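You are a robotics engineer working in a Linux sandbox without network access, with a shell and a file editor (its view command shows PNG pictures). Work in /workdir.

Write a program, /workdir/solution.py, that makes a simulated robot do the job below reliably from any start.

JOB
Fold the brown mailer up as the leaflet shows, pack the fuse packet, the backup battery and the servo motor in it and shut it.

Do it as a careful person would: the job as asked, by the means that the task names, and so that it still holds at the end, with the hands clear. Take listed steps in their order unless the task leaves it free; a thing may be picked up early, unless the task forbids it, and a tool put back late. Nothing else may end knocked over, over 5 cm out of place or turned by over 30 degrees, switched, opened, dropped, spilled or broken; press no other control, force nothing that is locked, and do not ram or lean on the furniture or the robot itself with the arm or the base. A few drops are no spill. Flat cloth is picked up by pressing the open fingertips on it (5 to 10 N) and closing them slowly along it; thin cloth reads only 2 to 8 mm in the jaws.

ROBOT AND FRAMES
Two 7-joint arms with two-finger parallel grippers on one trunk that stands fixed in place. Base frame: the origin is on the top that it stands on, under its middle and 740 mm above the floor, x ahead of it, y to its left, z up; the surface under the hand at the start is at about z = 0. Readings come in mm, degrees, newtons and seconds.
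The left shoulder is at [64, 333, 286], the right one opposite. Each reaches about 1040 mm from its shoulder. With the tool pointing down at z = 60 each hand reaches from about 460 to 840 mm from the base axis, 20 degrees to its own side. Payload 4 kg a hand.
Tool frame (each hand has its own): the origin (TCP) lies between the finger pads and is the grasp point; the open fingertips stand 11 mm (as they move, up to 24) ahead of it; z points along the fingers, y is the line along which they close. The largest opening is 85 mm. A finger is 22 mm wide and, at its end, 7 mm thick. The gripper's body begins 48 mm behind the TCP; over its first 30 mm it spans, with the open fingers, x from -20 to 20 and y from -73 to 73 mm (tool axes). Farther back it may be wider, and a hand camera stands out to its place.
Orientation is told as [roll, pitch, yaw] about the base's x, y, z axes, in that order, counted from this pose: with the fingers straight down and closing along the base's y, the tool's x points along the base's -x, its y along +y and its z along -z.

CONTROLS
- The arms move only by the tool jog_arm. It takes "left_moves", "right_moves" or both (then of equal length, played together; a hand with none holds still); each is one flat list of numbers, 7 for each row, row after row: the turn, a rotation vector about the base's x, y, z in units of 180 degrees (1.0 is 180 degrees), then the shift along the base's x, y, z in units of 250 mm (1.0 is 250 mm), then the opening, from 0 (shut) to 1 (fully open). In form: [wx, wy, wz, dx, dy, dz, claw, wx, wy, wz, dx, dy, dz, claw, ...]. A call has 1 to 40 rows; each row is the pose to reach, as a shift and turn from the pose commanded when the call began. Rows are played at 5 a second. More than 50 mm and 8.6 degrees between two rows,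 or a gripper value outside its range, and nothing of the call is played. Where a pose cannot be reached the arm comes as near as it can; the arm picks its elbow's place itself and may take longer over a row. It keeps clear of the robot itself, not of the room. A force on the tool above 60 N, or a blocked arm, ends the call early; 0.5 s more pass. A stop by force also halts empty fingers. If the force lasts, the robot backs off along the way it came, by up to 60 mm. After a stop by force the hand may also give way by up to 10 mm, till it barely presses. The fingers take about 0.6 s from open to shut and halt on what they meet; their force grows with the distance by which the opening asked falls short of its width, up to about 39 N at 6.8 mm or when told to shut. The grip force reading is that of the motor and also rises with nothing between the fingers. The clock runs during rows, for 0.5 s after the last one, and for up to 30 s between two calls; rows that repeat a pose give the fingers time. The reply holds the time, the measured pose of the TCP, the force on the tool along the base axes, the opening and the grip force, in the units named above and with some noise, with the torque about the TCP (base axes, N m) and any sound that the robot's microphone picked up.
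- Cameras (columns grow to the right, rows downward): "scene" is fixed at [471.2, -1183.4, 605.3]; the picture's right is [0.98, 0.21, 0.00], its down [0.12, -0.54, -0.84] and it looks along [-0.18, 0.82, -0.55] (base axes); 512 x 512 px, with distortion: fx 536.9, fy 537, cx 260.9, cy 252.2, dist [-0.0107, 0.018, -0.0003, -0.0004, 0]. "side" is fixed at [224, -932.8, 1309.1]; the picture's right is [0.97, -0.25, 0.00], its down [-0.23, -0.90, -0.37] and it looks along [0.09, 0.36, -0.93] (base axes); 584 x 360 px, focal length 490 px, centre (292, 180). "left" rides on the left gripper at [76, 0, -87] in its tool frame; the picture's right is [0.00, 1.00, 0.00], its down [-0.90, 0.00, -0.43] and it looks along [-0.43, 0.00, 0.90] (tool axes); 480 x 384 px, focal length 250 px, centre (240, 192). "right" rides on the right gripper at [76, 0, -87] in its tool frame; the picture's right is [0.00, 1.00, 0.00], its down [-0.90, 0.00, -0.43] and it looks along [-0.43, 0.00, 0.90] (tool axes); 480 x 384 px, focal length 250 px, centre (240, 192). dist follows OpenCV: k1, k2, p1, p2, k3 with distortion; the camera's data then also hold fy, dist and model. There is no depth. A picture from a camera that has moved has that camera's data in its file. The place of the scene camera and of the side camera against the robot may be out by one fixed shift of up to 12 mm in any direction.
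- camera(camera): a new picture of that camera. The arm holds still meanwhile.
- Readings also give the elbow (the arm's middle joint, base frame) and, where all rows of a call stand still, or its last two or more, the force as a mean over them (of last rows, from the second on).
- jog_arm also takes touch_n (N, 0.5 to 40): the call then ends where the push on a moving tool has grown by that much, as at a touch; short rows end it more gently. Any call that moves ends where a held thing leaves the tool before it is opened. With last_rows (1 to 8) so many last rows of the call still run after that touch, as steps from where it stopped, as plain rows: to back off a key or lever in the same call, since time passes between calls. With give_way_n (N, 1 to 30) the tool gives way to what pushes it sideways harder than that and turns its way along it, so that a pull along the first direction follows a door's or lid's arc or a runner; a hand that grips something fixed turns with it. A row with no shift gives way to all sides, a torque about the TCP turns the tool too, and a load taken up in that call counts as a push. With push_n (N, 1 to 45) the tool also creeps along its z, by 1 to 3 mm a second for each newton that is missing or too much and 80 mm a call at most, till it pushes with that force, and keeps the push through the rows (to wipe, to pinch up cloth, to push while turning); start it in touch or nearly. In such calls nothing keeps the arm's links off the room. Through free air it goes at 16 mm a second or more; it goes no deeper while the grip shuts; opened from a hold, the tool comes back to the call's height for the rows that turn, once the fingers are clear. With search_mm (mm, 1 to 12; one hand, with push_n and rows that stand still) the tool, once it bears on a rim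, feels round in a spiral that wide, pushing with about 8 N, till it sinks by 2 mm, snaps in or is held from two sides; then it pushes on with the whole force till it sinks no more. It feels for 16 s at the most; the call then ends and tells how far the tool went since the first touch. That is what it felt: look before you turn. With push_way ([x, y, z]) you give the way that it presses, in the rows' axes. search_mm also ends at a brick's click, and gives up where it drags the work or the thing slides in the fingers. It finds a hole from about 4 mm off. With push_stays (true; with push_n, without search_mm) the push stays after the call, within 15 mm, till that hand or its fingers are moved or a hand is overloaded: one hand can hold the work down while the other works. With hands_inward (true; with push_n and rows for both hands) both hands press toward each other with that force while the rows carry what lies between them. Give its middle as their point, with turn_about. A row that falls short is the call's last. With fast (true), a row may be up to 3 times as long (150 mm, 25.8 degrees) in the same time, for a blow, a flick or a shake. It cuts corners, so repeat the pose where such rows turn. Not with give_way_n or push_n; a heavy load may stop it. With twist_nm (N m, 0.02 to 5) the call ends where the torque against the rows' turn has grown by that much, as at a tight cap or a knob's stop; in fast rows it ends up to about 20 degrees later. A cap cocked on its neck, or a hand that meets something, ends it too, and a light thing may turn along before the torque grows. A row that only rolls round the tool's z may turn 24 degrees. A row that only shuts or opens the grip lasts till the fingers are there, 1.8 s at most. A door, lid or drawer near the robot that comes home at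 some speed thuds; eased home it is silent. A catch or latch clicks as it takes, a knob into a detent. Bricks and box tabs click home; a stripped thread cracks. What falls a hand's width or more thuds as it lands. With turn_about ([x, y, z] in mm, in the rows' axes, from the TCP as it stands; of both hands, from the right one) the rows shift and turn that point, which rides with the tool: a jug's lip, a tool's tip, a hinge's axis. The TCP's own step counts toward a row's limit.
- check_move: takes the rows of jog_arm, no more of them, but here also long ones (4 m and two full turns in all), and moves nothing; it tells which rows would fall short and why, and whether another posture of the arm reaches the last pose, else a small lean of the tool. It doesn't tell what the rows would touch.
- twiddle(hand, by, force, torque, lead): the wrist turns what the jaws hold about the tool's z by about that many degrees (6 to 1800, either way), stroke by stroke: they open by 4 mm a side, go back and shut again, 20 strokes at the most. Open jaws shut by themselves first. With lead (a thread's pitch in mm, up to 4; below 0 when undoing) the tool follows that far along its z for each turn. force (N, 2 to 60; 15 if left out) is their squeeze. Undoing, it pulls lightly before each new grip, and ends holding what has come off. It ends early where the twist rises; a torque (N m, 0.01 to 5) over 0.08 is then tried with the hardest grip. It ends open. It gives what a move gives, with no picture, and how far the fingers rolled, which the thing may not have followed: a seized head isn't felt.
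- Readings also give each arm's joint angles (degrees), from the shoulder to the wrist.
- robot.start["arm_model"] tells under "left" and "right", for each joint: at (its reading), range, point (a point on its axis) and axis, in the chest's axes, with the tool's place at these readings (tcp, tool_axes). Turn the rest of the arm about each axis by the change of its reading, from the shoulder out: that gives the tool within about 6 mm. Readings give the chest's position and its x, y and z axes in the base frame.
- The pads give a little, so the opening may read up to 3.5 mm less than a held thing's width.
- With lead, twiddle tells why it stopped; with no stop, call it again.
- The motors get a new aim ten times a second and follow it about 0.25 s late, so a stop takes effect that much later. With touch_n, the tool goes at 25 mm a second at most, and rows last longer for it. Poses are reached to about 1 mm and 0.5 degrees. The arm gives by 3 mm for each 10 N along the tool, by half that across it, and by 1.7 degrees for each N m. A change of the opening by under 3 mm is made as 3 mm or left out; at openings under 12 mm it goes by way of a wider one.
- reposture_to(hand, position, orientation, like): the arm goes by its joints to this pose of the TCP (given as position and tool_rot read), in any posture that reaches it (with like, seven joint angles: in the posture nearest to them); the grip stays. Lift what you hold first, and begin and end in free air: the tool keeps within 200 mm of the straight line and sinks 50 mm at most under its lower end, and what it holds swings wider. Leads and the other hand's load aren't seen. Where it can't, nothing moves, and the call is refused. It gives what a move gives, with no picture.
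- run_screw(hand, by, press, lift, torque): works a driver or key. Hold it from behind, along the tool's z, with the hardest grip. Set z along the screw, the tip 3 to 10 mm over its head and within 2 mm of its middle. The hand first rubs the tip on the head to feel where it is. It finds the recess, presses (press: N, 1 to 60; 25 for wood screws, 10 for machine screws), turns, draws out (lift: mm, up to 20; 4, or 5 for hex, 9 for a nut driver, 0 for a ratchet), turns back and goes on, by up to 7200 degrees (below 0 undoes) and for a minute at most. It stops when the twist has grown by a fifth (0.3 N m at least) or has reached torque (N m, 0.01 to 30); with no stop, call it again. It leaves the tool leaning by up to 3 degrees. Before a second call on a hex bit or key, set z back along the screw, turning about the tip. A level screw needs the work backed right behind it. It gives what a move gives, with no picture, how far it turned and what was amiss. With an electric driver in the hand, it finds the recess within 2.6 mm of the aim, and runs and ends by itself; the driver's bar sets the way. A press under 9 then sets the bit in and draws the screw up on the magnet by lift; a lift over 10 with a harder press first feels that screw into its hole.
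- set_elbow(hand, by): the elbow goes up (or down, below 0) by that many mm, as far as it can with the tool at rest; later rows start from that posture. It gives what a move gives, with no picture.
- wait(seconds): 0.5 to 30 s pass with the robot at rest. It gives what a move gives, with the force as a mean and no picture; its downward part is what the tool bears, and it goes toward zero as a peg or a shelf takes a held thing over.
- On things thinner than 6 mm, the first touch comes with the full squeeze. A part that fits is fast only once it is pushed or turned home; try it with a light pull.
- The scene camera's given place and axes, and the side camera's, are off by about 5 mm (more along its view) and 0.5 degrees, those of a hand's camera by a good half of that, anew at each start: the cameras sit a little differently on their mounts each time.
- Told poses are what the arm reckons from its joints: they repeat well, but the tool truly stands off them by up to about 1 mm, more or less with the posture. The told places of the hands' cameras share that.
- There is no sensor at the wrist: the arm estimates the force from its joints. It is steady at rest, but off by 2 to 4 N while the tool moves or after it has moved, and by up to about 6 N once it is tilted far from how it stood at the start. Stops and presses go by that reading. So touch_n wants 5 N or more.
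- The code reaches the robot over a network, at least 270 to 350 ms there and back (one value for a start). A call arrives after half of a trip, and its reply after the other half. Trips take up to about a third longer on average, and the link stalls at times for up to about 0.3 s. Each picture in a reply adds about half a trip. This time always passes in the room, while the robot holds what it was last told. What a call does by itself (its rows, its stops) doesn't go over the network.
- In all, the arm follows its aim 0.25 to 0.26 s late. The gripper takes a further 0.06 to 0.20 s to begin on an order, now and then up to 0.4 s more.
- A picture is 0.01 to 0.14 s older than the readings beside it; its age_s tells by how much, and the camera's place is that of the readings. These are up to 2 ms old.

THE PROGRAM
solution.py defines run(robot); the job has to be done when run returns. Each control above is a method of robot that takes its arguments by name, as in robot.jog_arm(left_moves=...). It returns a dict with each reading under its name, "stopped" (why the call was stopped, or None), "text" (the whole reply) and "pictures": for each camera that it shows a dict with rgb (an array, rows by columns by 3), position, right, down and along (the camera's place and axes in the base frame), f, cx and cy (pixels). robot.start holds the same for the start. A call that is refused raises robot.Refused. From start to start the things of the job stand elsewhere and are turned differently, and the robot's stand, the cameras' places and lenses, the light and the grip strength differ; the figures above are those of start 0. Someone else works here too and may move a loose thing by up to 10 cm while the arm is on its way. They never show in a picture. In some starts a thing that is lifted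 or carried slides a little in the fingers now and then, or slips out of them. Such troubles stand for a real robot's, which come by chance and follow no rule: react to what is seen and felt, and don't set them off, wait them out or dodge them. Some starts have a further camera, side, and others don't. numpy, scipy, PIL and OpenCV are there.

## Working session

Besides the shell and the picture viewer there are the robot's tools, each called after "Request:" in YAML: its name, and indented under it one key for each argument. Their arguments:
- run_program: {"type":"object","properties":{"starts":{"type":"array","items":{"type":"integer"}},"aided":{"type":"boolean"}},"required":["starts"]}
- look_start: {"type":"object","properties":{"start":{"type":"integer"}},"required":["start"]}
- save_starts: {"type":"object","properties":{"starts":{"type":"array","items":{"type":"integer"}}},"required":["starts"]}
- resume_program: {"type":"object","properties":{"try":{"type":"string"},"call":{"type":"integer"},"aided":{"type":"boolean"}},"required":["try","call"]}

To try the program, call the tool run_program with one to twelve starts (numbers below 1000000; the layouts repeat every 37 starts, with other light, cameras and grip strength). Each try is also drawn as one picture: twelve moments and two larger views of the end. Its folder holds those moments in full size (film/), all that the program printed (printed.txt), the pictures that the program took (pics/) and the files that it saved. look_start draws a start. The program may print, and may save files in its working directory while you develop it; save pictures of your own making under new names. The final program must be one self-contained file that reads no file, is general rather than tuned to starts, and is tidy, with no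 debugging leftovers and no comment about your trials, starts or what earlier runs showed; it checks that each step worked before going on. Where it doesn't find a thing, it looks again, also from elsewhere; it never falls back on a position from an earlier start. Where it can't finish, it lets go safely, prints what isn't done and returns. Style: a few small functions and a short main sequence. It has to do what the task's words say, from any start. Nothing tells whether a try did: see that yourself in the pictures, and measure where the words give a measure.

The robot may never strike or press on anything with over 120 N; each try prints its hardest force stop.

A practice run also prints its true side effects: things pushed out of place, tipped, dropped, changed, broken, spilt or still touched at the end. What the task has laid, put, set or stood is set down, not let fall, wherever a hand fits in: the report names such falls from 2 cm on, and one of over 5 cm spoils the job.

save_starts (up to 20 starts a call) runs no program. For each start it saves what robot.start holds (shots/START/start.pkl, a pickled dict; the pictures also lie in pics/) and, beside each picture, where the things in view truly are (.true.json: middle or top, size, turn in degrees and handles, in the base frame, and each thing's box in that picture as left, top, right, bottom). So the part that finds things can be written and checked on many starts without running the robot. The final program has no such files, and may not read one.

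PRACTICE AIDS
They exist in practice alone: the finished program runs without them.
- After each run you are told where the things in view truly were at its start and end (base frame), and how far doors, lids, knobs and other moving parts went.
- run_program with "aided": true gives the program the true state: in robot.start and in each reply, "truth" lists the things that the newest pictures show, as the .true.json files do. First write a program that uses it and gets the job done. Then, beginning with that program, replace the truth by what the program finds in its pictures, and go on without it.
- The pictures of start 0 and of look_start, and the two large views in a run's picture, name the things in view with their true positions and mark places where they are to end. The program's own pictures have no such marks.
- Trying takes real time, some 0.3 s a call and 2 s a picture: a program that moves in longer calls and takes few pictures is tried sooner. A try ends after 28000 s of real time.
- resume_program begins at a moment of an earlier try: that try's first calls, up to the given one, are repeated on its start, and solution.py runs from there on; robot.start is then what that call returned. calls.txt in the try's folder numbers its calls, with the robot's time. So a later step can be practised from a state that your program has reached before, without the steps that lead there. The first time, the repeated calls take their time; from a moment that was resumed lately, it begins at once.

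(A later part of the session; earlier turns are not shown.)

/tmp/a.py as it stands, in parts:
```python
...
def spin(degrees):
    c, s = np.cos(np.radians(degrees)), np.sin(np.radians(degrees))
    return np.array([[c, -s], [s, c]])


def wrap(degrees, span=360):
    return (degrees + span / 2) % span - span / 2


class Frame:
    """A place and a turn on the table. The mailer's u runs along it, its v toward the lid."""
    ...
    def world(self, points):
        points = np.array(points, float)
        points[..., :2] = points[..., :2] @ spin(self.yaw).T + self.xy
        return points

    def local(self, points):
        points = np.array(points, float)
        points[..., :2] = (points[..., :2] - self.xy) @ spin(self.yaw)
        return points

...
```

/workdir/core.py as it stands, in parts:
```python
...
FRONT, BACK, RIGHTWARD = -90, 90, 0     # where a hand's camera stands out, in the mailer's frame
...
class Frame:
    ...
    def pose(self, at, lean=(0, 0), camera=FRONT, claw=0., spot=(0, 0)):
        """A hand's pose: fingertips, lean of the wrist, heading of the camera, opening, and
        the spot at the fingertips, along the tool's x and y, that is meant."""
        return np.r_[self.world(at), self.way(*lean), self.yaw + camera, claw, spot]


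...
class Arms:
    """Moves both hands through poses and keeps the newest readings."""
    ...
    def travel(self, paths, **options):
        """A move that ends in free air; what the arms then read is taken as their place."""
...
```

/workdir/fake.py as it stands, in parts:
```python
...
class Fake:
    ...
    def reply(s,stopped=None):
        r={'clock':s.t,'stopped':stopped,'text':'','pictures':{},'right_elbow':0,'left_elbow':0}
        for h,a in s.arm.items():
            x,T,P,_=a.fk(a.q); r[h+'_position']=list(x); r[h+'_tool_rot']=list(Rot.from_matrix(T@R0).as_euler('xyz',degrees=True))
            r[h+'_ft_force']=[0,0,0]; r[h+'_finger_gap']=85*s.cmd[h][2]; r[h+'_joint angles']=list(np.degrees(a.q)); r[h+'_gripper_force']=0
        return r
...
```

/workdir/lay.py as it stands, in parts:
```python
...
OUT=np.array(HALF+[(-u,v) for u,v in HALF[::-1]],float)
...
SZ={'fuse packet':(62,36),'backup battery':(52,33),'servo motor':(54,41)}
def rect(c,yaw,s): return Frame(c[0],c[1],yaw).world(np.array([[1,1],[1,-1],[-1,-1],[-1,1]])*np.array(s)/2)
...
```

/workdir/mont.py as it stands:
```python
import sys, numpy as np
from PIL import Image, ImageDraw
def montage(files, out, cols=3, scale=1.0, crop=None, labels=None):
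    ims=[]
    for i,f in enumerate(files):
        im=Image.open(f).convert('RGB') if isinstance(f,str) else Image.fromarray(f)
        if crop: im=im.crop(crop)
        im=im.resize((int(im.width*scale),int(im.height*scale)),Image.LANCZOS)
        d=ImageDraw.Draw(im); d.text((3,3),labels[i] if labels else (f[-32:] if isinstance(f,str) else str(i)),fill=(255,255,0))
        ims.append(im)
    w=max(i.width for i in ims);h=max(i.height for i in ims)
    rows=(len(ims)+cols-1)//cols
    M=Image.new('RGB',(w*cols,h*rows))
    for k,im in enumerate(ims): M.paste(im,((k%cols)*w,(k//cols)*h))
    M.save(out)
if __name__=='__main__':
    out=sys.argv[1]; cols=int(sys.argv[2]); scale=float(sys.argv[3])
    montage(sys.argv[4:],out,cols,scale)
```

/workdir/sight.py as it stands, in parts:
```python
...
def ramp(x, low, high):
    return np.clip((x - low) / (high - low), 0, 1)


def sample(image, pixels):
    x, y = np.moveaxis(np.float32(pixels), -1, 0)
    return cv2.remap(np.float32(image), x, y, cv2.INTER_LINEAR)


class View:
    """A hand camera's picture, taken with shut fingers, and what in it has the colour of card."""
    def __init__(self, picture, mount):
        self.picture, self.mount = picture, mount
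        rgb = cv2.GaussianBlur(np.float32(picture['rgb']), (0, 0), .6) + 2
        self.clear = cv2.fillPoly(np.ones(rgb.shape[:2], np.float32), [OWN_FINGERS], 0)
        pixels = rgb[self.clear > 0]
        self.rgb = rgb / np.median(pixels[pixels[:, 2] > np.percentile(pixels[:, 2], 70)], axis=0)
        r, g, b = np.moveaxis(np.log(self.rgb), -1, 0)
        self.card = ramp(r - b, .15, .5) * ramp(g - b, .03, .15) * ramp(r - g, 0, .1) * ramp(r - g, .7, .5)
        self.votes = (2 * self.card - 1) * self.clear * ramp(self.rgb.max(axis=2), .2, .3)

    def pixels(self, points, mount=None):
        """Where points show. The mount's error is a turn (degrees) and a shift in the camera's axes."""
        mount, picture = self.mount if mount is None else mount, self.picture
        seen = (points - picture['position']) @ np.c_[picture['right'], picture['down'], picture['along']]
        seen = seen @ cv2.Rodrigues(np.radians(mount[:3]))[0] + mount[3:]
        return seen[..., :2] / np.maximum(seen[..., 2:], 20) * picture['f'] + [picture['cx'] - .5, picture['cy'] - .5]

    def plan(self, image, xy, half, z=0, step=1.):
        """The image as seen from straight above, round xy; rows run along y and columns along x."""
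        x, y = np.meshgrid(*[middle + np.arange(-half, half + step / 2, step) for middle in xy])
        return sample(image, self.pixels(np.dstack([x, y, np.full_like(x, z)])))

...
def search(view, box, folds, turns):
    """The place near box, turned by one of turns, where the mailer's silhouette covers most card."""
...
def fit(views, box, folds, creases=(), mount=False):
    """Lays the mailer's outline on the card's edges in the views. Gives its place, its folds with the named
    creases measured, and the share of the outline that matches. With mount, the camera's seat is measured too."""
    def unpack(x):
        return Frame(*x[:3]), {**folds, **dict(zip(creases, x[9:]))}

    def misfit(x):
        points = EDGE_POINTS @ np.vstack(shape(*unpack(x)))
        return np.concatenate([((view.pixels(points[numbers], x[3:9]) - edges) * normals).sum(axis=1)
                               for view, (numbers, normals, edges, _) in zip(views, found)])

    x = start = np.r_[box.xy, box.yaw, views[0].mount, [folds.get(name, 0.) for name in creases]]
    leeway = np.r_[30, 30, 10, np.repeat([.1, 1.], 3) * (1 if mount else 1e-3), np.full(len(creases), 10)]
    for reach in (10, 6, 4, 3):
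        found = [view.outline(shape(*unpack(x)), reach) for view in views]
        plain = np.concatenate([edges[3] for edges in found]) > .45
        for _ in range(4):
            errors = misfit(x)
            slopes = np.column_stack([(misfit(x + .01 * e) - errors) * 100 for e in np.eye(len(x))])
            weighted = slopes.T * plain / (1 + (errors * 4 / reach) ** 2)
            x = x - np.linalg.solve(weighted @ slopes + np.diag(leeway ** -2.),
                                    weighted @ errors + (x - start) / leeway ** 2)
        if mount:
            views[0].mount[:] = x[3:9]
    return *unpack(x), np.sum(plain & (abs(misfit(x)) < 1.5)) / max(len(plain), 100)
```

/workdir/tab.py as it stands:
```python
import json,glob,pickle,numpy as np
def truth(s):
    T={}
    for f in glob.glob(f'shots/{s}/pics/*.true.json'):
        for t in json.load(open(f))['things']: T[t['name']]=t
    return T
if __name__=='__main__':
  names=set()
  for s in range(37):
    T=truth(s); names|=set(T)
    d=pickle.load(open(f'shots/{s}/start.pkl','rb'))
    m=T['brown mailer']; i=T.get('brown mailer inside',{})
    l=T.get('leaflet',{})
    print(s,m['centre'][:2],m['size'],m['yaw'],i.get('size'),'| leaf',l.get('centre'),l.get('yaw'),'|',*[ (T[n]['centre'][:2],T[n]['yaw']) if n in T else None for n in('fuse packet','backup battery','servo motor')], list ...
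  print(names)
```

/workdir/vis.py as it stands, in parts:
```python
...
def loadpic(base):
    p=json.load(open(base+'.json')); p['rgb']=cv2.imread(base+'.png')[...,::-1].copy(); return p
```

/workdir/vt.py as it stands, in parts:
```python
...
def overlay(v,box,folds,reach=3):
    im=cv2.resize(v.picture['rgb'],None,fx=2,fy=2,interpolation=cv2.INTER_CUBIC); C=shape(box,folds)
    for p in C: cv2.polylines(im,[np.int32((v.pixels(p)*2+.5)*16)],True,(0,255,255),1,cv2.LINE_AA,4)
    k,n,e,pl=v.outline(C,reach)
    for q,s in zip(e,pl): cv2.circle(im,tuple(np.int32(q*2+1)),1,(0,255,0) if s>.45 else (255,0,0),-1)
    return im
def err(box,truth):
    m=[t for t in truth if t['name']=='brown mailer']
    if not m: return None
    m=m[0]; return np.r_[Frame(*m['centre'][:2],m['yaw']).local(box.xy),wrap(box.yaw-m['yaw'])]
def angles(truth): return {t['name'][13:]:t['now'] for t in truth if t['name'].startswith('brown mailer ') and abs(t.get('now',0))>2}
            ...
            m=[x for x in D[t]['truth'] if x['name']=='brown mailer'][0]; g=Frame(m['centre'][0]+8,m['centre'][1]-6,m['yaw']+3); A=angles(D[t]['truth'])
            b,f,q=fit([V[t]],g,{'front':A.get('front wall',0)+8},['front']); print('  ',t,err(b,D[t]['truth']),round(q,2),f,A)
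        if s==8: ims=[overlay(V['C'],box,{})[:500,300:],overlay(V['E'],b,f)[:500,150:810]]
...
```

View /workdir/v/m.png

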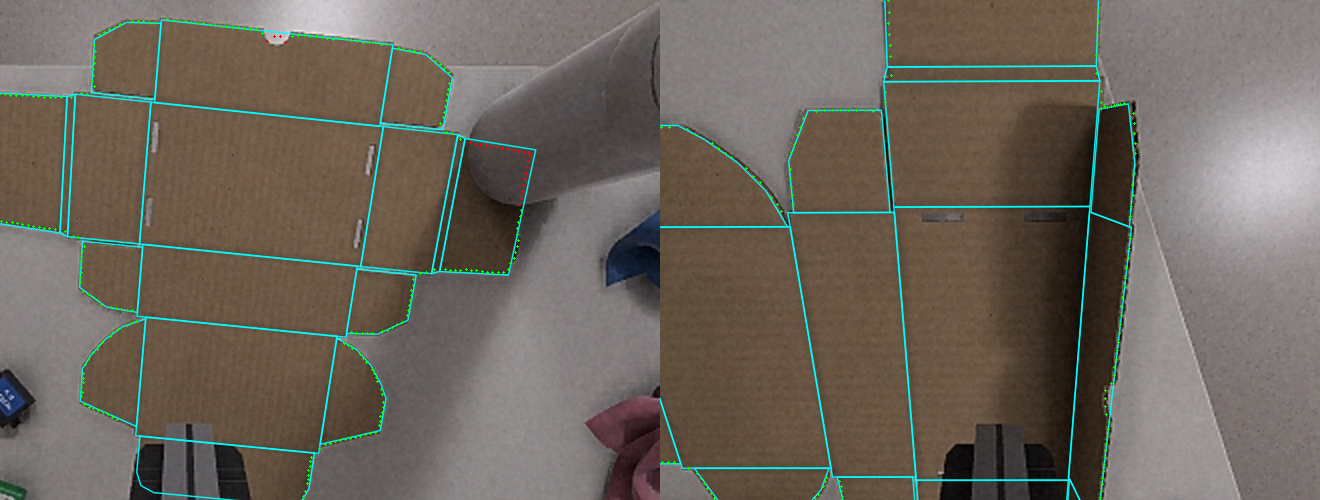

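```bash
cd /workdir && cat >> sight.py <<'EOF'


# Each thing's width in the jaws, the length and width of the mark on its top, and its place along the box.
THINGS = {'fuse packet': (36, (62, 13), -52), 'backup battery': (33, (41, 19), 52), 'servo motor': (41, (31, 23), 0)}


def marks(view, name, xy, half, top):
    """From above, at 1 mm a pixel: where the mark of a thing shows, and how dark each pixel is."""
    rgb = view.plan(view.rgb * view.clear[..., None], xy, half, top)
    r, g, b = np.moveaxis(np.log(rgb + .02), -1, 0)
    if name == 'fuse packet':
        mark = (r - g > .75) & (r - b > .7) & (r > -2)
    elif name == 'servo motor':
        mark = (b - r > .5) & (b - g > .25) & (b > -1.8)
    else:
        green = np.uint8((g - r > .35) & (g - b > .15) & (g > -2.3))
        whole = np.zeros_like(green)
        for contour in cv2.findContours(green, cv2.RETR_EXTERNAL, cv2.CHAIN_APPROX_SIMPLE)[0]:
            cv2.fillConvexPoly(whole, cv2.convexHull(contour), 1)
        mark = cv2.morphologyEx(whole - green, cv2.MORPH_OPEN, np.ones((5, 5))) > 0
    return cv2.morphologyEx(np.uint8(mark), cv2.MORPH_CLOSE, cv2.getStructuringElement(cv2.MORPH_ELLIPSE, (9, 9))), rgb


def find_thing(view, name, xy, half=150, top=17):
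    """Where a thing lies, with its u along its length; None if it doesn't show near xy."""
    (length, width), found = THINGS[name][1], []
    mark, rgb = marks(view, name, xy, half, top)
    for contour in cv2.findContours(mark, cv2.RETR_EXTERNAL, cv2.CHAIN_APPROX_SIMPLE)[0]:
        middle, size, yaw = cv2.minAreaRect(contour)
        off = np.hypot(max(size) + 1 - length, min(size) + 1 - width)
        found.append((off, Frame(*middle, yaw + 90 * (size[1] > size[0]))))
    off, place = min(found, key=lambda x: x[0], default=(99, None))
    if off > 9:
        return None
    if name == 'fuse packet':
        strip = np.mgrid[-14:14, 10:28].T
        sides = [sample(rgb[..., 1], place.world(strip * [1, side])) for side in (1, -1)]
        print_side = max((1, -1), key=lambda side: np.percentile(abs(np.diff(sides[side < 0])), 80))
        place.xy = place.world([0, 11.5 * print_side])
    if DEBUG: print('   ', name, 'off %.1f' % off)
    return Frame(*(place.xy + xy - half), place.yaw)
EOF
cat > vt2.py <<'EOF'
from vt import *
import vt, tab, vis
vt.DEBUG=False
def ierr(p,t): return None if p is None else np.r_[Frame(*t['centre'][:2],t['yaw']).local(p.xy),wrap(p.yaw-t['yaw'],180)]
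for s in (23,31,35,8):
    D={t:pickle.load(open(f'runs/052_start{s}/{t}.pkl','rb')) for t in 'ABCDE'}; mount=np.zeros(6); T=tab.truth(s)
    V={t:View(d['pic'],mount) for t,d in D.items()}
    box=search(V['A'],Frame(300,-400,0),{},range(0,360,5)); box,f,q=fit([V[t] for t in 'ABC'],box,{},mount=True)
    for n in THINGS: print(s,n,*[ierr(find_thing(V[t],n,np.array([480,-540]),300),T[n]) for t in 'ABC'])
    if s==35:
        b,f,q=fit([V['E']],Frame(264,-447,-70),{'front':84},['front']); print(err(b,D['E']['truth']),q,f); o=overlay(V['E'],b,f)[:500,150:810]
v=View(vis.loadpic('runs/044_start33/pics/134_right'),np.zeros(6)); v.clear[:]=1; T=tab.truth(33)
for n in THINGS: print(33,n,ierr(find_thing(v,n,np.array(T[n]['centre'][:2])),T[n]))
montage([o],'v/m.png',1,1,labels=[''])
EOF
python3 vt2.py
```

```text
23 fuse packet None None None
23 backup battery [-1.65  0.37 -0.01] [-0.22  0.22 -0.2 ] [  3.11   2.36 -13.  ]
23 servo motor [-0.54 -5.35  0.95] [-0.22 -5.95  0.26] [-0.73 -5.99  0.95]
31 fuse packet None None None
31 backup battery [ 2.09 -0.84 -0.19] [ 0.23 -0.59 -0.63] [ 2.21 -0.89 -0.42]
31 servo motor [ 2.27 -6.11 -0.43] [ 1.95 -6.62  0.66] [ 2.65 -5.98  0.66]
35 fuse packet None None None
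35 backup battery [ 2.49 -2.65 -0.44] [ 2.46 -1.82  0.6 ] [-5.09  3.31 29.44]
35 servo motor [-1.75 -5.62  1.13] [-1.83 -5.98 -1.24] [-2.64 -5.82  0.71]
[-0.04  4.24 -0.06] 0.8883720930232558 {'front': np.float64(81.80225933425677)}
8 fuse packet None None None
8 backup battery [-0.59  0.63 -0.22] [-1.08  0.63 -0.38] [-0.54  0.21 -0.56]
8 servo motor [-0.1  -8.37 -1.13] [-0.11 -8.66 -0.01] [ 0.   -8.56 -0.34]
33 fuse packet None
33 backup battery [-2.06 -1.19  0.07]
33 servo motor [ 1.27 -1.85 -0.1 ]
```

View /workdir/v/m.png

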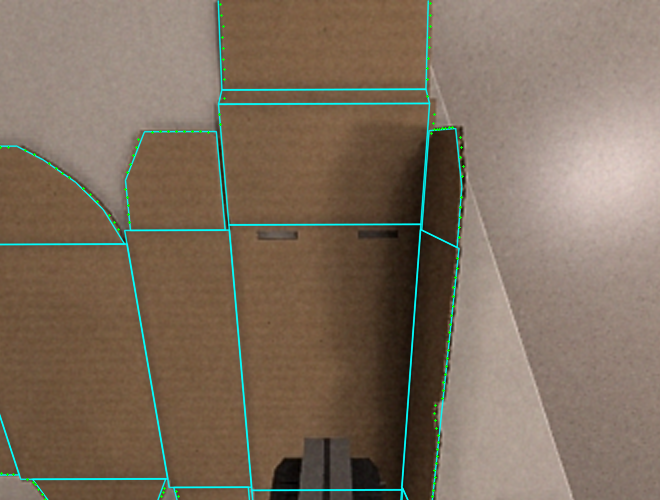

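```bash
cd /workdir && python3 - <<'EOF'
from vt import *
P1=Frame(265,-449,-70)
for s in (23,31,35,8):
    d=pickle.load(open(f'runs/052_start{s}/E.pkl','rb')); p=d['pic']
    print(s,P1.local(p['position']),p['along'][:2]@spin(-70),p['right'][2],p['age_s'],[ (t['centre'],t['yaw'],t['tilt']) for t in d['truth'] if t['name']=='brown mailer'])
EOF
tail -5 runs/052_start35/calls.txt; tail -4 runs/052_start8/calls.txt; ls runs/052_start35/pics
```

```text
23 [136.83  -1.81 310.8 ] [-0.43  0.  ] -0.0006 0.019 [([275.0, -386.0, 2.0], -43.0, 0)]
31 [136.89   0.4  310.8 ] [-0.43  0.  ] -0.0018 0.074 [([242.0, -366.0, 2.0], -34.0, 0)]
35 [137.77   1.04 311.6 ] [-0.43 -0.  ] 0.0041 0.088 [([264.0, -447.0, 2.0], -70.0, 0)]
8 [135.59  -2.31 311.5 ] [-0.43  0.  ] 0.0002 0.034 [([266.0, -452.0, 2.0], -70.0, 0)]
23 74.1 s jog_arm
24 75.7 s jog_arm
25 77.1 s jog_arm
26 78.7 s jog_arm
27 79.1 s camera
24 68.6 s jog_arm
25 69.8 s jog_arm
26 71.2 s jog_arm
27 71.5 s camera
000_left.json
000_left.png
000_right.json
000_right.png
000_scene.json
000_scene.png
000_side.json
000_side.png
003_right.json
003_right.png
005_right.json
005_right.png
008_right.json
008_right.png
028_right.json
028_right.png
037_right.json
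037_right.png
```

```bash
cd /workdir && python3 - <<'EOF'
from vt import *
import vt
src=open('sight.py').read().replace('np.repeat([.1, 1.], 3)','np.repeat([.5, 10.], 3)').replace('np.r_[30, 30, 10,','np.r_[.1, .1, .1,')
exec(src,vars(vt))
for s in (35,8,23,31):
  for t in 'ABCDE':
    d=pickle.load(open(f'runs/052_start{s}/{t}.pkl','rb')); m=[x for x in d['truth'] if x['name']=='brown mailer'][0]
    mount=np.zeros(6); v=vt.View(d['pic'],mount)
    b,f,q=vt.fit([v],Frame(*m['centre'][:2],m['yaw']),{'front':angles(d['truth']).get('front wall',0)},['front'],mount=True); print(s,t,mount,round(q,2),round(f['front']),d['pic']['age_s'])
EOF
```

```text
35 A [ 0.05 -0.24 -0.24 -0.05 -0.92  1.98] 0.87 0 0.116
35 B [ 0.07 -0.01 -0.32  0.71 -1.3   2.35] 0.94 -4 0.09
35 C [-0.49 -0.36 -0.26 -2.56  4.12  3.51] 0.86 3 0.118
35 D [-0.43  0.3   0.06  2.96  2.25  2.52] 0.86 83 0.109
35 E [-0.37 -0.02  0.02 -2.3   2.37  0.95] 0.95 83 0.088
8 A [-0.32 -0.24 -0.34  0.12  0.66 -0.31] 0.87 1 0.032
8 B [-0.24  0.02 -0.36  4.72  0.42 -0.06] 0.93 2 0.031
8 C [ 0.15 -0.2  -0.42  2.24 -5.66 -0.27] 0.89 3 0.031
8 D [-0.39  0.08 -0.09  4.14  0.71 -0.81] 0.91 83 0.033
8 E [-0.25 -0.04  0.    3.53 -0.51 -0.57] 0.94 82 0.034
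23 A [-0.08 -0.32 -0.45 -5.25  6.25 -6.82] 0.84 0 0.03
23 B [-0.01  0.57 -0.12  3.47  4.29 -4.95] 0.98 1 0.029
23 C [ 0.25  0.08 -0.32 -1.71  0.33 -3.7 ] 0.8 4 0.038
23 D [-0.2   0.58 -0.2   1.99  5.8  -4.35] 0.95 43 0.025
23 E [ 0.13  0.24  0.07  0.36  2.58 -6.45] 0.92 34 0.019
31 A [-0.16 -0.42 -0.32 -4.32 -1.34  0.44] 0.86 -1 0.096
31 B [-0.39  0.38  0.03  0.76  0.78  3.28] 0.96 1 0.085
31 C [-0.07  0.17 -0.13 -1.19 -0.62  5.02] 0.83 4 0.071
31 D [-0.53  0.59 -0.16  1.04  0.81  2.64] 0.93 16 0.087
31 E [ 0.07  0.07 -0.09 -1.78 -2.17  2.02] 0.9 15 0.074
```

```bash
cd /workdir && python3 - <<'EOF'
s=open('sight.py').read()
s=s[:s.index("# Each thing's width in the jaws")]
s+='''# What the top of each thing looks like, as patches: colour, weight, length, width, offset across.
LOOKS = {'fuse packet': [('red', 2, 62, 13, 11.5), ('red', -1, 74, 25, 11.5),
                         ('dark', 1.6, 29, 9, -12), ('dark', -.8, 58, 9, -12)],
         'backup battery': [('green', 1.5, 52, 33, 0), ('green', -2, 41, 19, 0), ('green', -.5, 64, 45, 0)],
         'servo motor': [('blue', 2, 31, 23, 0), ('blue', -1, 45, 37, 0)]}
CORNERS = np.array([(-.5, -.5), (.5, -.5), (.5, .5), (-.5, .5)])


def find_thing(view, name, xy, half=130, top=17):
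    """How well a thing's top shows within half of xy, from 0 to 1, and where, with u along its length."""
    step = half / 130
    r, g, b = np.moveaxis(np.log(view.rgb), -1, 0)
    colours = {'red': ramp(r - g, .4, .7) * ramp(g - b, .35, .2), 'green': ramp(g - np.maximum(r, b), .05, .25),
               'blue': ramp(b - r, .25, .6) * ramp(b - g, .1, .25), 'dark': ramp(g, -.1, -.7)}
    seen = view.clear * ramp(view.rgb.max(axis=2), .08, .14)
    plans = {colour: view.plan(colours[colour] * seen, xy, half, top, step) for colour, *_ in LOOKS[name]}
    size, best = int(42 / step), (0, None)
    for yaw in range(0, 360, 3):
        grid = Frame(0, 0, yaw).local(np.mgrid[-size:size + 1, -size:size + 1].T * step)
        patterns = dict.fromkeys(plans, 0)
        for colour, weight, length, width, across in LOOKS[name]:
            inside = ramp(abs(grid - [0, across]) - [length / 2, width / 2], step / 2, -step / 2).prod(axis=2)
            patterns[colour] = patterns[colour] + weight * np.float32(inside)
        match = sum(cv2.matchTemplate(plans[colour], patterns[colour], cv2.TM_CCORR) for colour in plans)
        _, score, _, at = cv2.minMaxLoc(match / sum(p[p > 0].sum() for p in patterns.values()))
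        if score > best[0]:
            best = score, Frame(*(xy + (np.add(at, size)) * step - half), yaw)
    return best
'''
open('sight.py','w').write(s)
EOF
cat > vt2.py <<'EOF'
from vt import *
import vt, tab, vis
def ierr(r,t): return '%.2f %s'%(r[0],r[1] and np.r_[Frame(*t['centre'][:2],t['yaw']).local(r[1].xy),wrap(r[1].yaw-t['yaw'],180)].round(1))
for s in (23,31,35,8):
    D={t:pickle.load(open(f'runs/052_start{s}/{t}.pkl','rb')) for t in 'ABCDE'}; mount=np.zeros(6); T=tab.truth(s)
    V={t:View(d['pic'],mount) for t,d in D.items()}
    box=search(V['A'],Frame(300,-400,0),{},range(0,360,5)); box,f,q=fit([V[t] for t in 'ABC'],box,{},mount=True); t0=time.time()
    for n in LOOKS: print(s,n,*[ierr(find_thing(V[t],n,np.array([480,-540]),330),T[n]) for t in 'ABC'], '| none: %.2f'%find_thing(V['C'],n,np.array([100,-150]),200)[0])
    print((time.time()-t0)/12)
v=View(vis.loadpic('runs/044_start33/pics/134_right'),np.zeros(6)); v.clear[:]=1; T=tab.truth(33)
for n in LOOKS: print(33,n,ierr(find_thing(v,n,np.array(T[n]['centre'][:2])),T[n]))
p=vis.loadpic('runs/049_start33/pics/161_right'); v=View(p,np.zeros(6)); v.clear[:]=1
for n,t in zip(LOOKS,(((374,-255),-140),((446,-340),-140),((411,-297),41))): print('box',n,ierr(find_thing(v,n,np.array([412,-298]),top=20),dict(centre=t[0],yaw=t[1])))
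montage([p['rgb'],np.uint8(np.dstack([v.card]*3)*255)],'v/m.png',2,1,labels=['',''])
EOF
python3 vt2.py
```

```text
23 fuse packet 0.20 [ 40.6 -92.9 -45. ] 0.20 [ 11.9 -35.5  45. ] 0.24 [ 33.4 -13.9 -45. ] | none: 0.21
23 backup battery 0.78 [-0.6  1.6 -1. ] 0.80 [-0.6  1.6 -1. ] 0.67 [ 1.8  1.1 -1. ] | none: 0.00
23 servo motor 0.76 [-0.9 -4.4  3. ] 0.77 [ 0.4 -6.6  3. ] 0.73 [ 0.4 -6.6  3. ] | none: 0.50
0.3042854269345601
31 fuse packet 0.24 [0.9 0.3 1. ] 0.25 [0.9 0.3 1. ] 0.23 [0.9 0.3 1. ] | none: 0.21
31 backup battery 0.73 [-0.2  1.1 -1. ] 0.72 [ 2.3  0.9 -1. ] 0.71 [-0.2  1.1 -1. ] | none: 0.00
31 servo motor 0.75 [ 3.9 -5.8  1. ] 0.81 [ 2.3 -7.8  1. ] 0.78 [ 3.9 -5.8  1. ] | none: 0.50
0.2962428331375122
35 fuse packet 0.25 [-0.2  2.5  2. ] 0.26 [-0.2  2.5  2. ] 0.22 [-0.2  2.5 -1. ] | none: 0.22
35 backup battery 0.68 [-1.5 -1.7 -1. ] 0.78 [ 2.1 -1.3 -1. ] 0.57 [ 0.1  0.3 -1. ] | none: 0.00
35 servo motor 0.77 [-1.1 -6.   0. ] 0.78 [-1.1 -6.   0. ] 0.74 [-3.6 -5.7  0. ] | none: 0.51
0.2552995483080546
8 fuse packet 0.29 [ 0.6 -1.3 -1. ] 0.34 [ 0.6 -1.3 -1. ] 0.36 [ 0.6 -1.3 -1. ] | none: 0.27
8 backup battery 0.76 [-4.6  0.8 -1. ] 0.78 [-2.3 -0.3 -1. ] 0.68 [-4.6  0.8 -1. ] | none: 0.00
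8 servo motor 0.72 [-1.5 -7.5  0. ] 0.75 [ -1.2 -10.    0. ] 0.72 [ 1.1 -7.2  0. ] | none: 0.49
0.24205835660298666
33 fuse packet 0.43 [ 2.1 -2.4 -1. ]
33 backup battery 0.66 [ 0.5 -1.9  0. ]
33 servo motor 0.79 [ 1.3 -1.8 -1. ]
box fuse packet 0.28 [ 0.6 17.8 -1. ]
box backup battery 0.78 [-0.4 -3.6 -1. ]
box servo motor 0.70 [ 2.4 -3.4  1. ]
```

View /workdir/v/m.png

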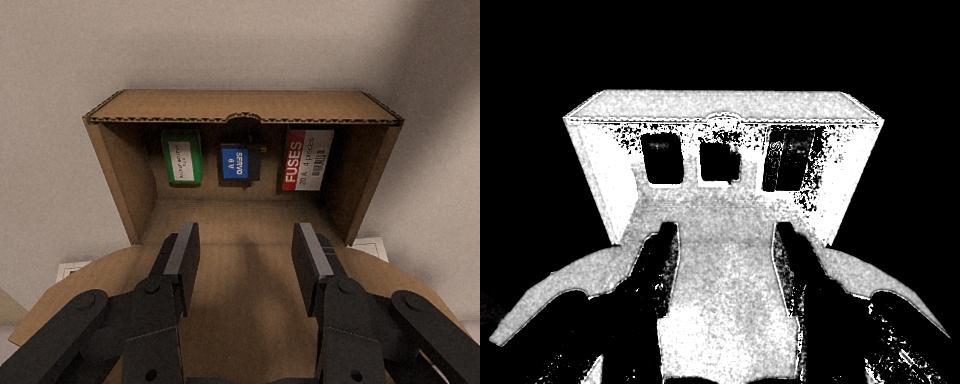

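```bash
cd /workdir && python3 - <<'EOF'
from vt import *
import tab,vis
def stats(v,P): 
    c=np.log(sample(v.rgb,v.pixels(P)).reshape(-1,3)); q=lambda x:np.percentile(x,[10,50,90]).round(2)
    return 'rg',q(c[:,0]-c[:,1]),'gb',q(c[:,1]-c[:,2]),'g',q(c[:,1])
def patch(F,u,v,z): U,V=np.meshgrid(np.arange(*u),np.arange(*v)); return F.world(np.dstack([U,V,U*0+z]))
for s in (23,31,35,8):
    T=tab.truth(s); d=pickle.load(open(f'runs/052_start{s}/C.pkl','rb')); v=View(d['pic'],np.zeros(6))
    F=lambda n:Frame(*T[n]['centre'][:2],T[n]['yaw'])
    print(s,'card',*stats(v,patch(F('brown mailer'),(-80,80),(-50,50),3)))
    d=pickle.load(open(f'runs/052_start{s}/B.pkl','rb')); v=View(d['pic'],np.zeros(6))
    print(s,'red ',*stats(v,patch(F('fuse packet'),(-28,28),(7,16),17)))
    print(s,'tabl',*stats(v,patch(Frame(0,0,-45),(600,830),(-240,190),0)))
EOF
```

```text
23 card rg [0.14 0.15 0.16] gb [0.23 0.24 0.25] g [-0.38 -0.35 -0.33]
23 red  rg [0.12 0.19 0.5 ] gb [-0.04 -0.02 -0.01] g [-0.49 -0.11  0.02]
23 tabl rg [-0.01 -0.    0.02] gb [-0.    0.    0.03] g [-0.37 -0.06  0.02]
31 card rg [0.16 0.16 0.17] gb [0.23 0.24 0.25] g [-0.38 -0.35 -0.33]
31 red  rg [0.12 0.22 1.04] gb [-0.03 -0.01  0.11] g [-1.31 -0.34 -0.1 ]
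31 tabl rg [-0.02 -0.01  0.04] gb [-0.01 -0.    0.05] g [-0.4  -0.1   0.03]
35 card rg [0.15 0.16 0.18] gb [0.22 0.24 0.25] g [-0.46 -0.41 -0.37]
35 red  rg [0.15 0.27 1.15] gb [-0.02  0.    0.11] g [-1.47 -0.39 -0.18]
35 tabl rg [-0.02 -0.    0.02] gb [-0.01  0.01  0.04] g [-0.46 -0.11  0.01]
8 card rg [0.15 0.16 0.17] gb [0.21 0.23 0.25] g [-0.38 -0.35 -0.31]
8 red  rg [0.13 0.32 0.89] gb [-0.03 -0.01  0.05] g [-1.18 -0.4  -0.02]
8 tabl rg [-0.02 -0.01  0.15] gb [-0.01  0.    0.22] g [-0.49 -0.14 -0.02]
```

```bash
cd /workdir && python3 - <<'EOF'
s=open('sight.py').read()
s=s.replace("ramp(r - b, .15, .5) * ramp(g - b, .03, .15) * ramp(r - g, 0, .1) * ramp(r - g, .7, .5)","ramp(r - b, .07, .33) * ramp(g - b, 0, .08) * ramp(r - g, -.03, .04) * ramp(r - 2 * g + b, .25, .1)")
s=s.replace("'red': ramp(r - g, .4, .7) * ramp(g - b, .35, .2)","'red': ramp(r - 2 * g + b, .06, .22) * ramp(r - b, 0, .1)")
open('sight.py','w').write(s)
EOF
python3 vt2.py; python3 vt.py | grep -v "   [ABC]"
```

```text
23 fuse packet 0.65 [1.1 0.4 0. ] 0.63 [1.1 0.4 0. ] 0.74 [1.1 0.4 0. ] | none: 0.31
23 backup battery 0.77 [-0.6  1.6 -1. ] 0.80 [-0.6  1.6 -1. ] 0.69 [ 1.8  1.1 -1. ] | none: 0.00
23 servo motor 0.77 [ 0.4 -6.6  3. ] 0.80 [ 0.4 -6.6  0. ] 0.76 [ 0.4 -6.6  3. ] | none: 0.50
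0.28990209102630615
31 fuse packet 0.65 [0.9 0.3 1. ] 0.66 [0.9 0.3 1. ] 0.61 [0.9 0.3 1. ] | none: 0.33
31 backup battery 0.78 [-0.2  1.1 -1. ] 0.78 [-0.2  1.1 -1. ] 0.74 [-0.2  1.1 -1. ] | none: 0.00
31 servo motor 0.76 [ 0.3 -6.2  1. ] 0.84 [ 0.3 -6.2  1. ] 0.78 [ 0.3 -6.2  1. ] | none: 0.50
0.3491350809733073
35 fuse packet 0.67 [-0.2  2.5 -1. ] 0.71 [-0.2  2.5 -1. ] 0.64 [-0.2  2.5 -1. ] | none: 0.33
35 backup battery 0.72 [ 0.1  0.3 -1. ] 0.82 [ 0.1  0.3 -1. ] 0.56 [-1.8  1.9 -1. ] | none: 0.00
35 servo motor 0.78 [-1.1 -6.   0. ] 0.78 [-1.1 -6.   0. ] 0.74 [-1.1 -6.   0. ] | none: 0.51
0.27768365542093915
8 fuse packet 0.71 [ 0.6 -1.3 -1. ] 0.77 [ 0.6 -1.3 -1. ] 0.75 [ 0.6 -1.3 -1. ] | none: 0.34
8 backup battery 0.78 [-4.6  0.8 -1. ] 0.80 [-4.6  0.8 -1. ] 0.68 [-4.6  0.8 -1. ] | none: 0.00
8 servo motor 0.75 [ -1.2 -10.    0. ] 0.79 [ -1.2 -10.    0. ] 0.74 [ -1.2 -10.    0. ] | none: 0.49
0.2638387481371562
33 fuse packet 0.64 [ 2.1 -2.4 -1. ]
33 backup battery 0.66 [ 0.5 -1.9  0. ]
33 servo motor 0.79 [ 1.3 -1.8 -1. ]
box fuse packet 0.64 [-1.6 18.3 -1. ]
box backup battery 0.78 [-0.4 -3.6 -1. ]
box servo motor 0.70 [ 2.4 -3.4  1. ]
23 coarse [-6.42 -3.42 -1.  ] 0.4
  all [ 0.36 -0.45 -0.24] 0.9 [ 0.14  0.14 -0.02 -1.07  2.38 -6.88] 0.2
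   D [-1.81  0.64 -0.32] 0.92 {'front': np.float64(40.74646152452698)} {'front wall': 43.8}
   E [ 0.05  0.21 -0.19] 0.89 {'front': np.float64(30.597632031312937)} {'front wall': 34.6}
31 coarse [2.57 3.06 0.  ] 0.39
  all [ 1.62  1.64 -0.14] 0.92 [-0.15  0.08 -0.   -0.58 -0.68  0.54] 0.2
   D [ 0.98  0.8  -0.35] 0.92 {'front': np.float64(14.67639741211188)} {'front wall': 16.5}
   E [ 1.14  0.72 -0.19] 0.9 {'front': np.float64(13.572996754400227)} {'front wall': 16.5}
35 coarse [ 0.95 -4.91  1.  ] 0.41
  all [-0.38 -2.23 -0.24] 0.91 [ 0.   -0.18 -0.04 -0.08  0.25 -0.38] 0.22
   D [-0.19 -0.51 -0.1 ] 0.85 {'front': np.float64(82.0775191840021)} {'front wall': 84.0}
   E [-0.07  3.44 -0.04] 0.89 {'front': np.float64(82.18364907072255)} {'front wall': 84.0}
8 coarse [-0.12  1.41  0.  ] 0.29
  all [-1.11 -0.77 -0.35] 0.94 [-0.14 -0.21 -0.07  1.74 -1.55 -3.2 ] 0.22
   D [-1.6  -0.54 -0.01] 0.45 {'front': np.float64(92.08420420161842)} {'front wall': 82.6}
   E [-1.05 -1.05  0.02] 0.93 {'front': np.float64(81.6683202302453)} {'front wall': 82.7}
```

```bash
cd /workdir && python3 - <<'EOF'
import numpy as np, tab, cv2, fake, pickle
from core import *
from lay import *
r=[];q=[];w=[]
for s in range(37):
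    T=tab.truth(s); l=T.get('leaflet'); R={n:rect(T[n]['centre'],T[n]['yaw'],z) for n,z in SZ.items() if n in T}
    def dist(P,Q): return min(-cv2.pointPolygonTest(np.float32(A),tuple(map(float,p)),True) for A,B in((P,Q),(Q,P)) for p in B)
    m=T['brown mailer']; B=Frame(*m['centre'][:2],m['yaw']).world(OUT)
    for n in R:
        if l: r.append((round(dist(R[n],rect(l['centre'],l['yaw'],l['size'][:2]))),s,n))
        w.append((round(dist(R[n],B)),s,n))
        for k in R:
            if k<n: q.append((round(dist(R[n],R[k])),s,n,k))
print(sorted(r)[:5]); print(sorted(q)[:5]); print(sorted(w)[:6])
print(pickle.load(open('shots/0/start.pkl','rb'))['arm_model']['right']['range'])
TABLE=Frame(0,0,-45); f=fake.Fake(0,False); a=Arms(f)
a.travel({'left':[TABLE.pose((170,90,280),(-10,0),0)],'right':[TABLE.pose((620,-90,330),(0,-15),BACK)]})
for i in range(20): a.travel({h:[a.aim[h]] for h in a.aim})
print(np.round(a.reply['left_joint angles']),np.round(a.reply['right_joint angles']))
EOF
```

```text
[(37, 10, 'backup battery'), (39, 7, 'fuse packet'), (47, 21, 'backup battery'), (50, 8, 'backup battery'), (55, 2, 'fuse packet')]
[(18, 4, 'fuse packet', 'backup battery'), (18, 18, 'servo motor', 'backup battery'), (18, 26, 'servo motor', 'fuse packet'), (22, 33, 'servo motor', 'fuse packet'), (23, 30, 'servo motor', 'fuse packet')]
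[(0, 5, 'servo motor'), (2, 12, 'servo motor'), (2, 18, 'backup battery'), (2, 18, 'fuse packet'), (4, 17, 'servo motor'), (4, 19, 'servo motor')]
[[-175.0, 175.0], [-126.0, 126.0], [-175.0, 175.0], [2.0, 145.0], [-175.0, 175.0], [-117.0, 117.0], [-175.0, 175.0]]
[ 76.   8.   0. 100.   6.  64. -33.] [-43.   5.  -0.  95. -15.  80.  90.]
```

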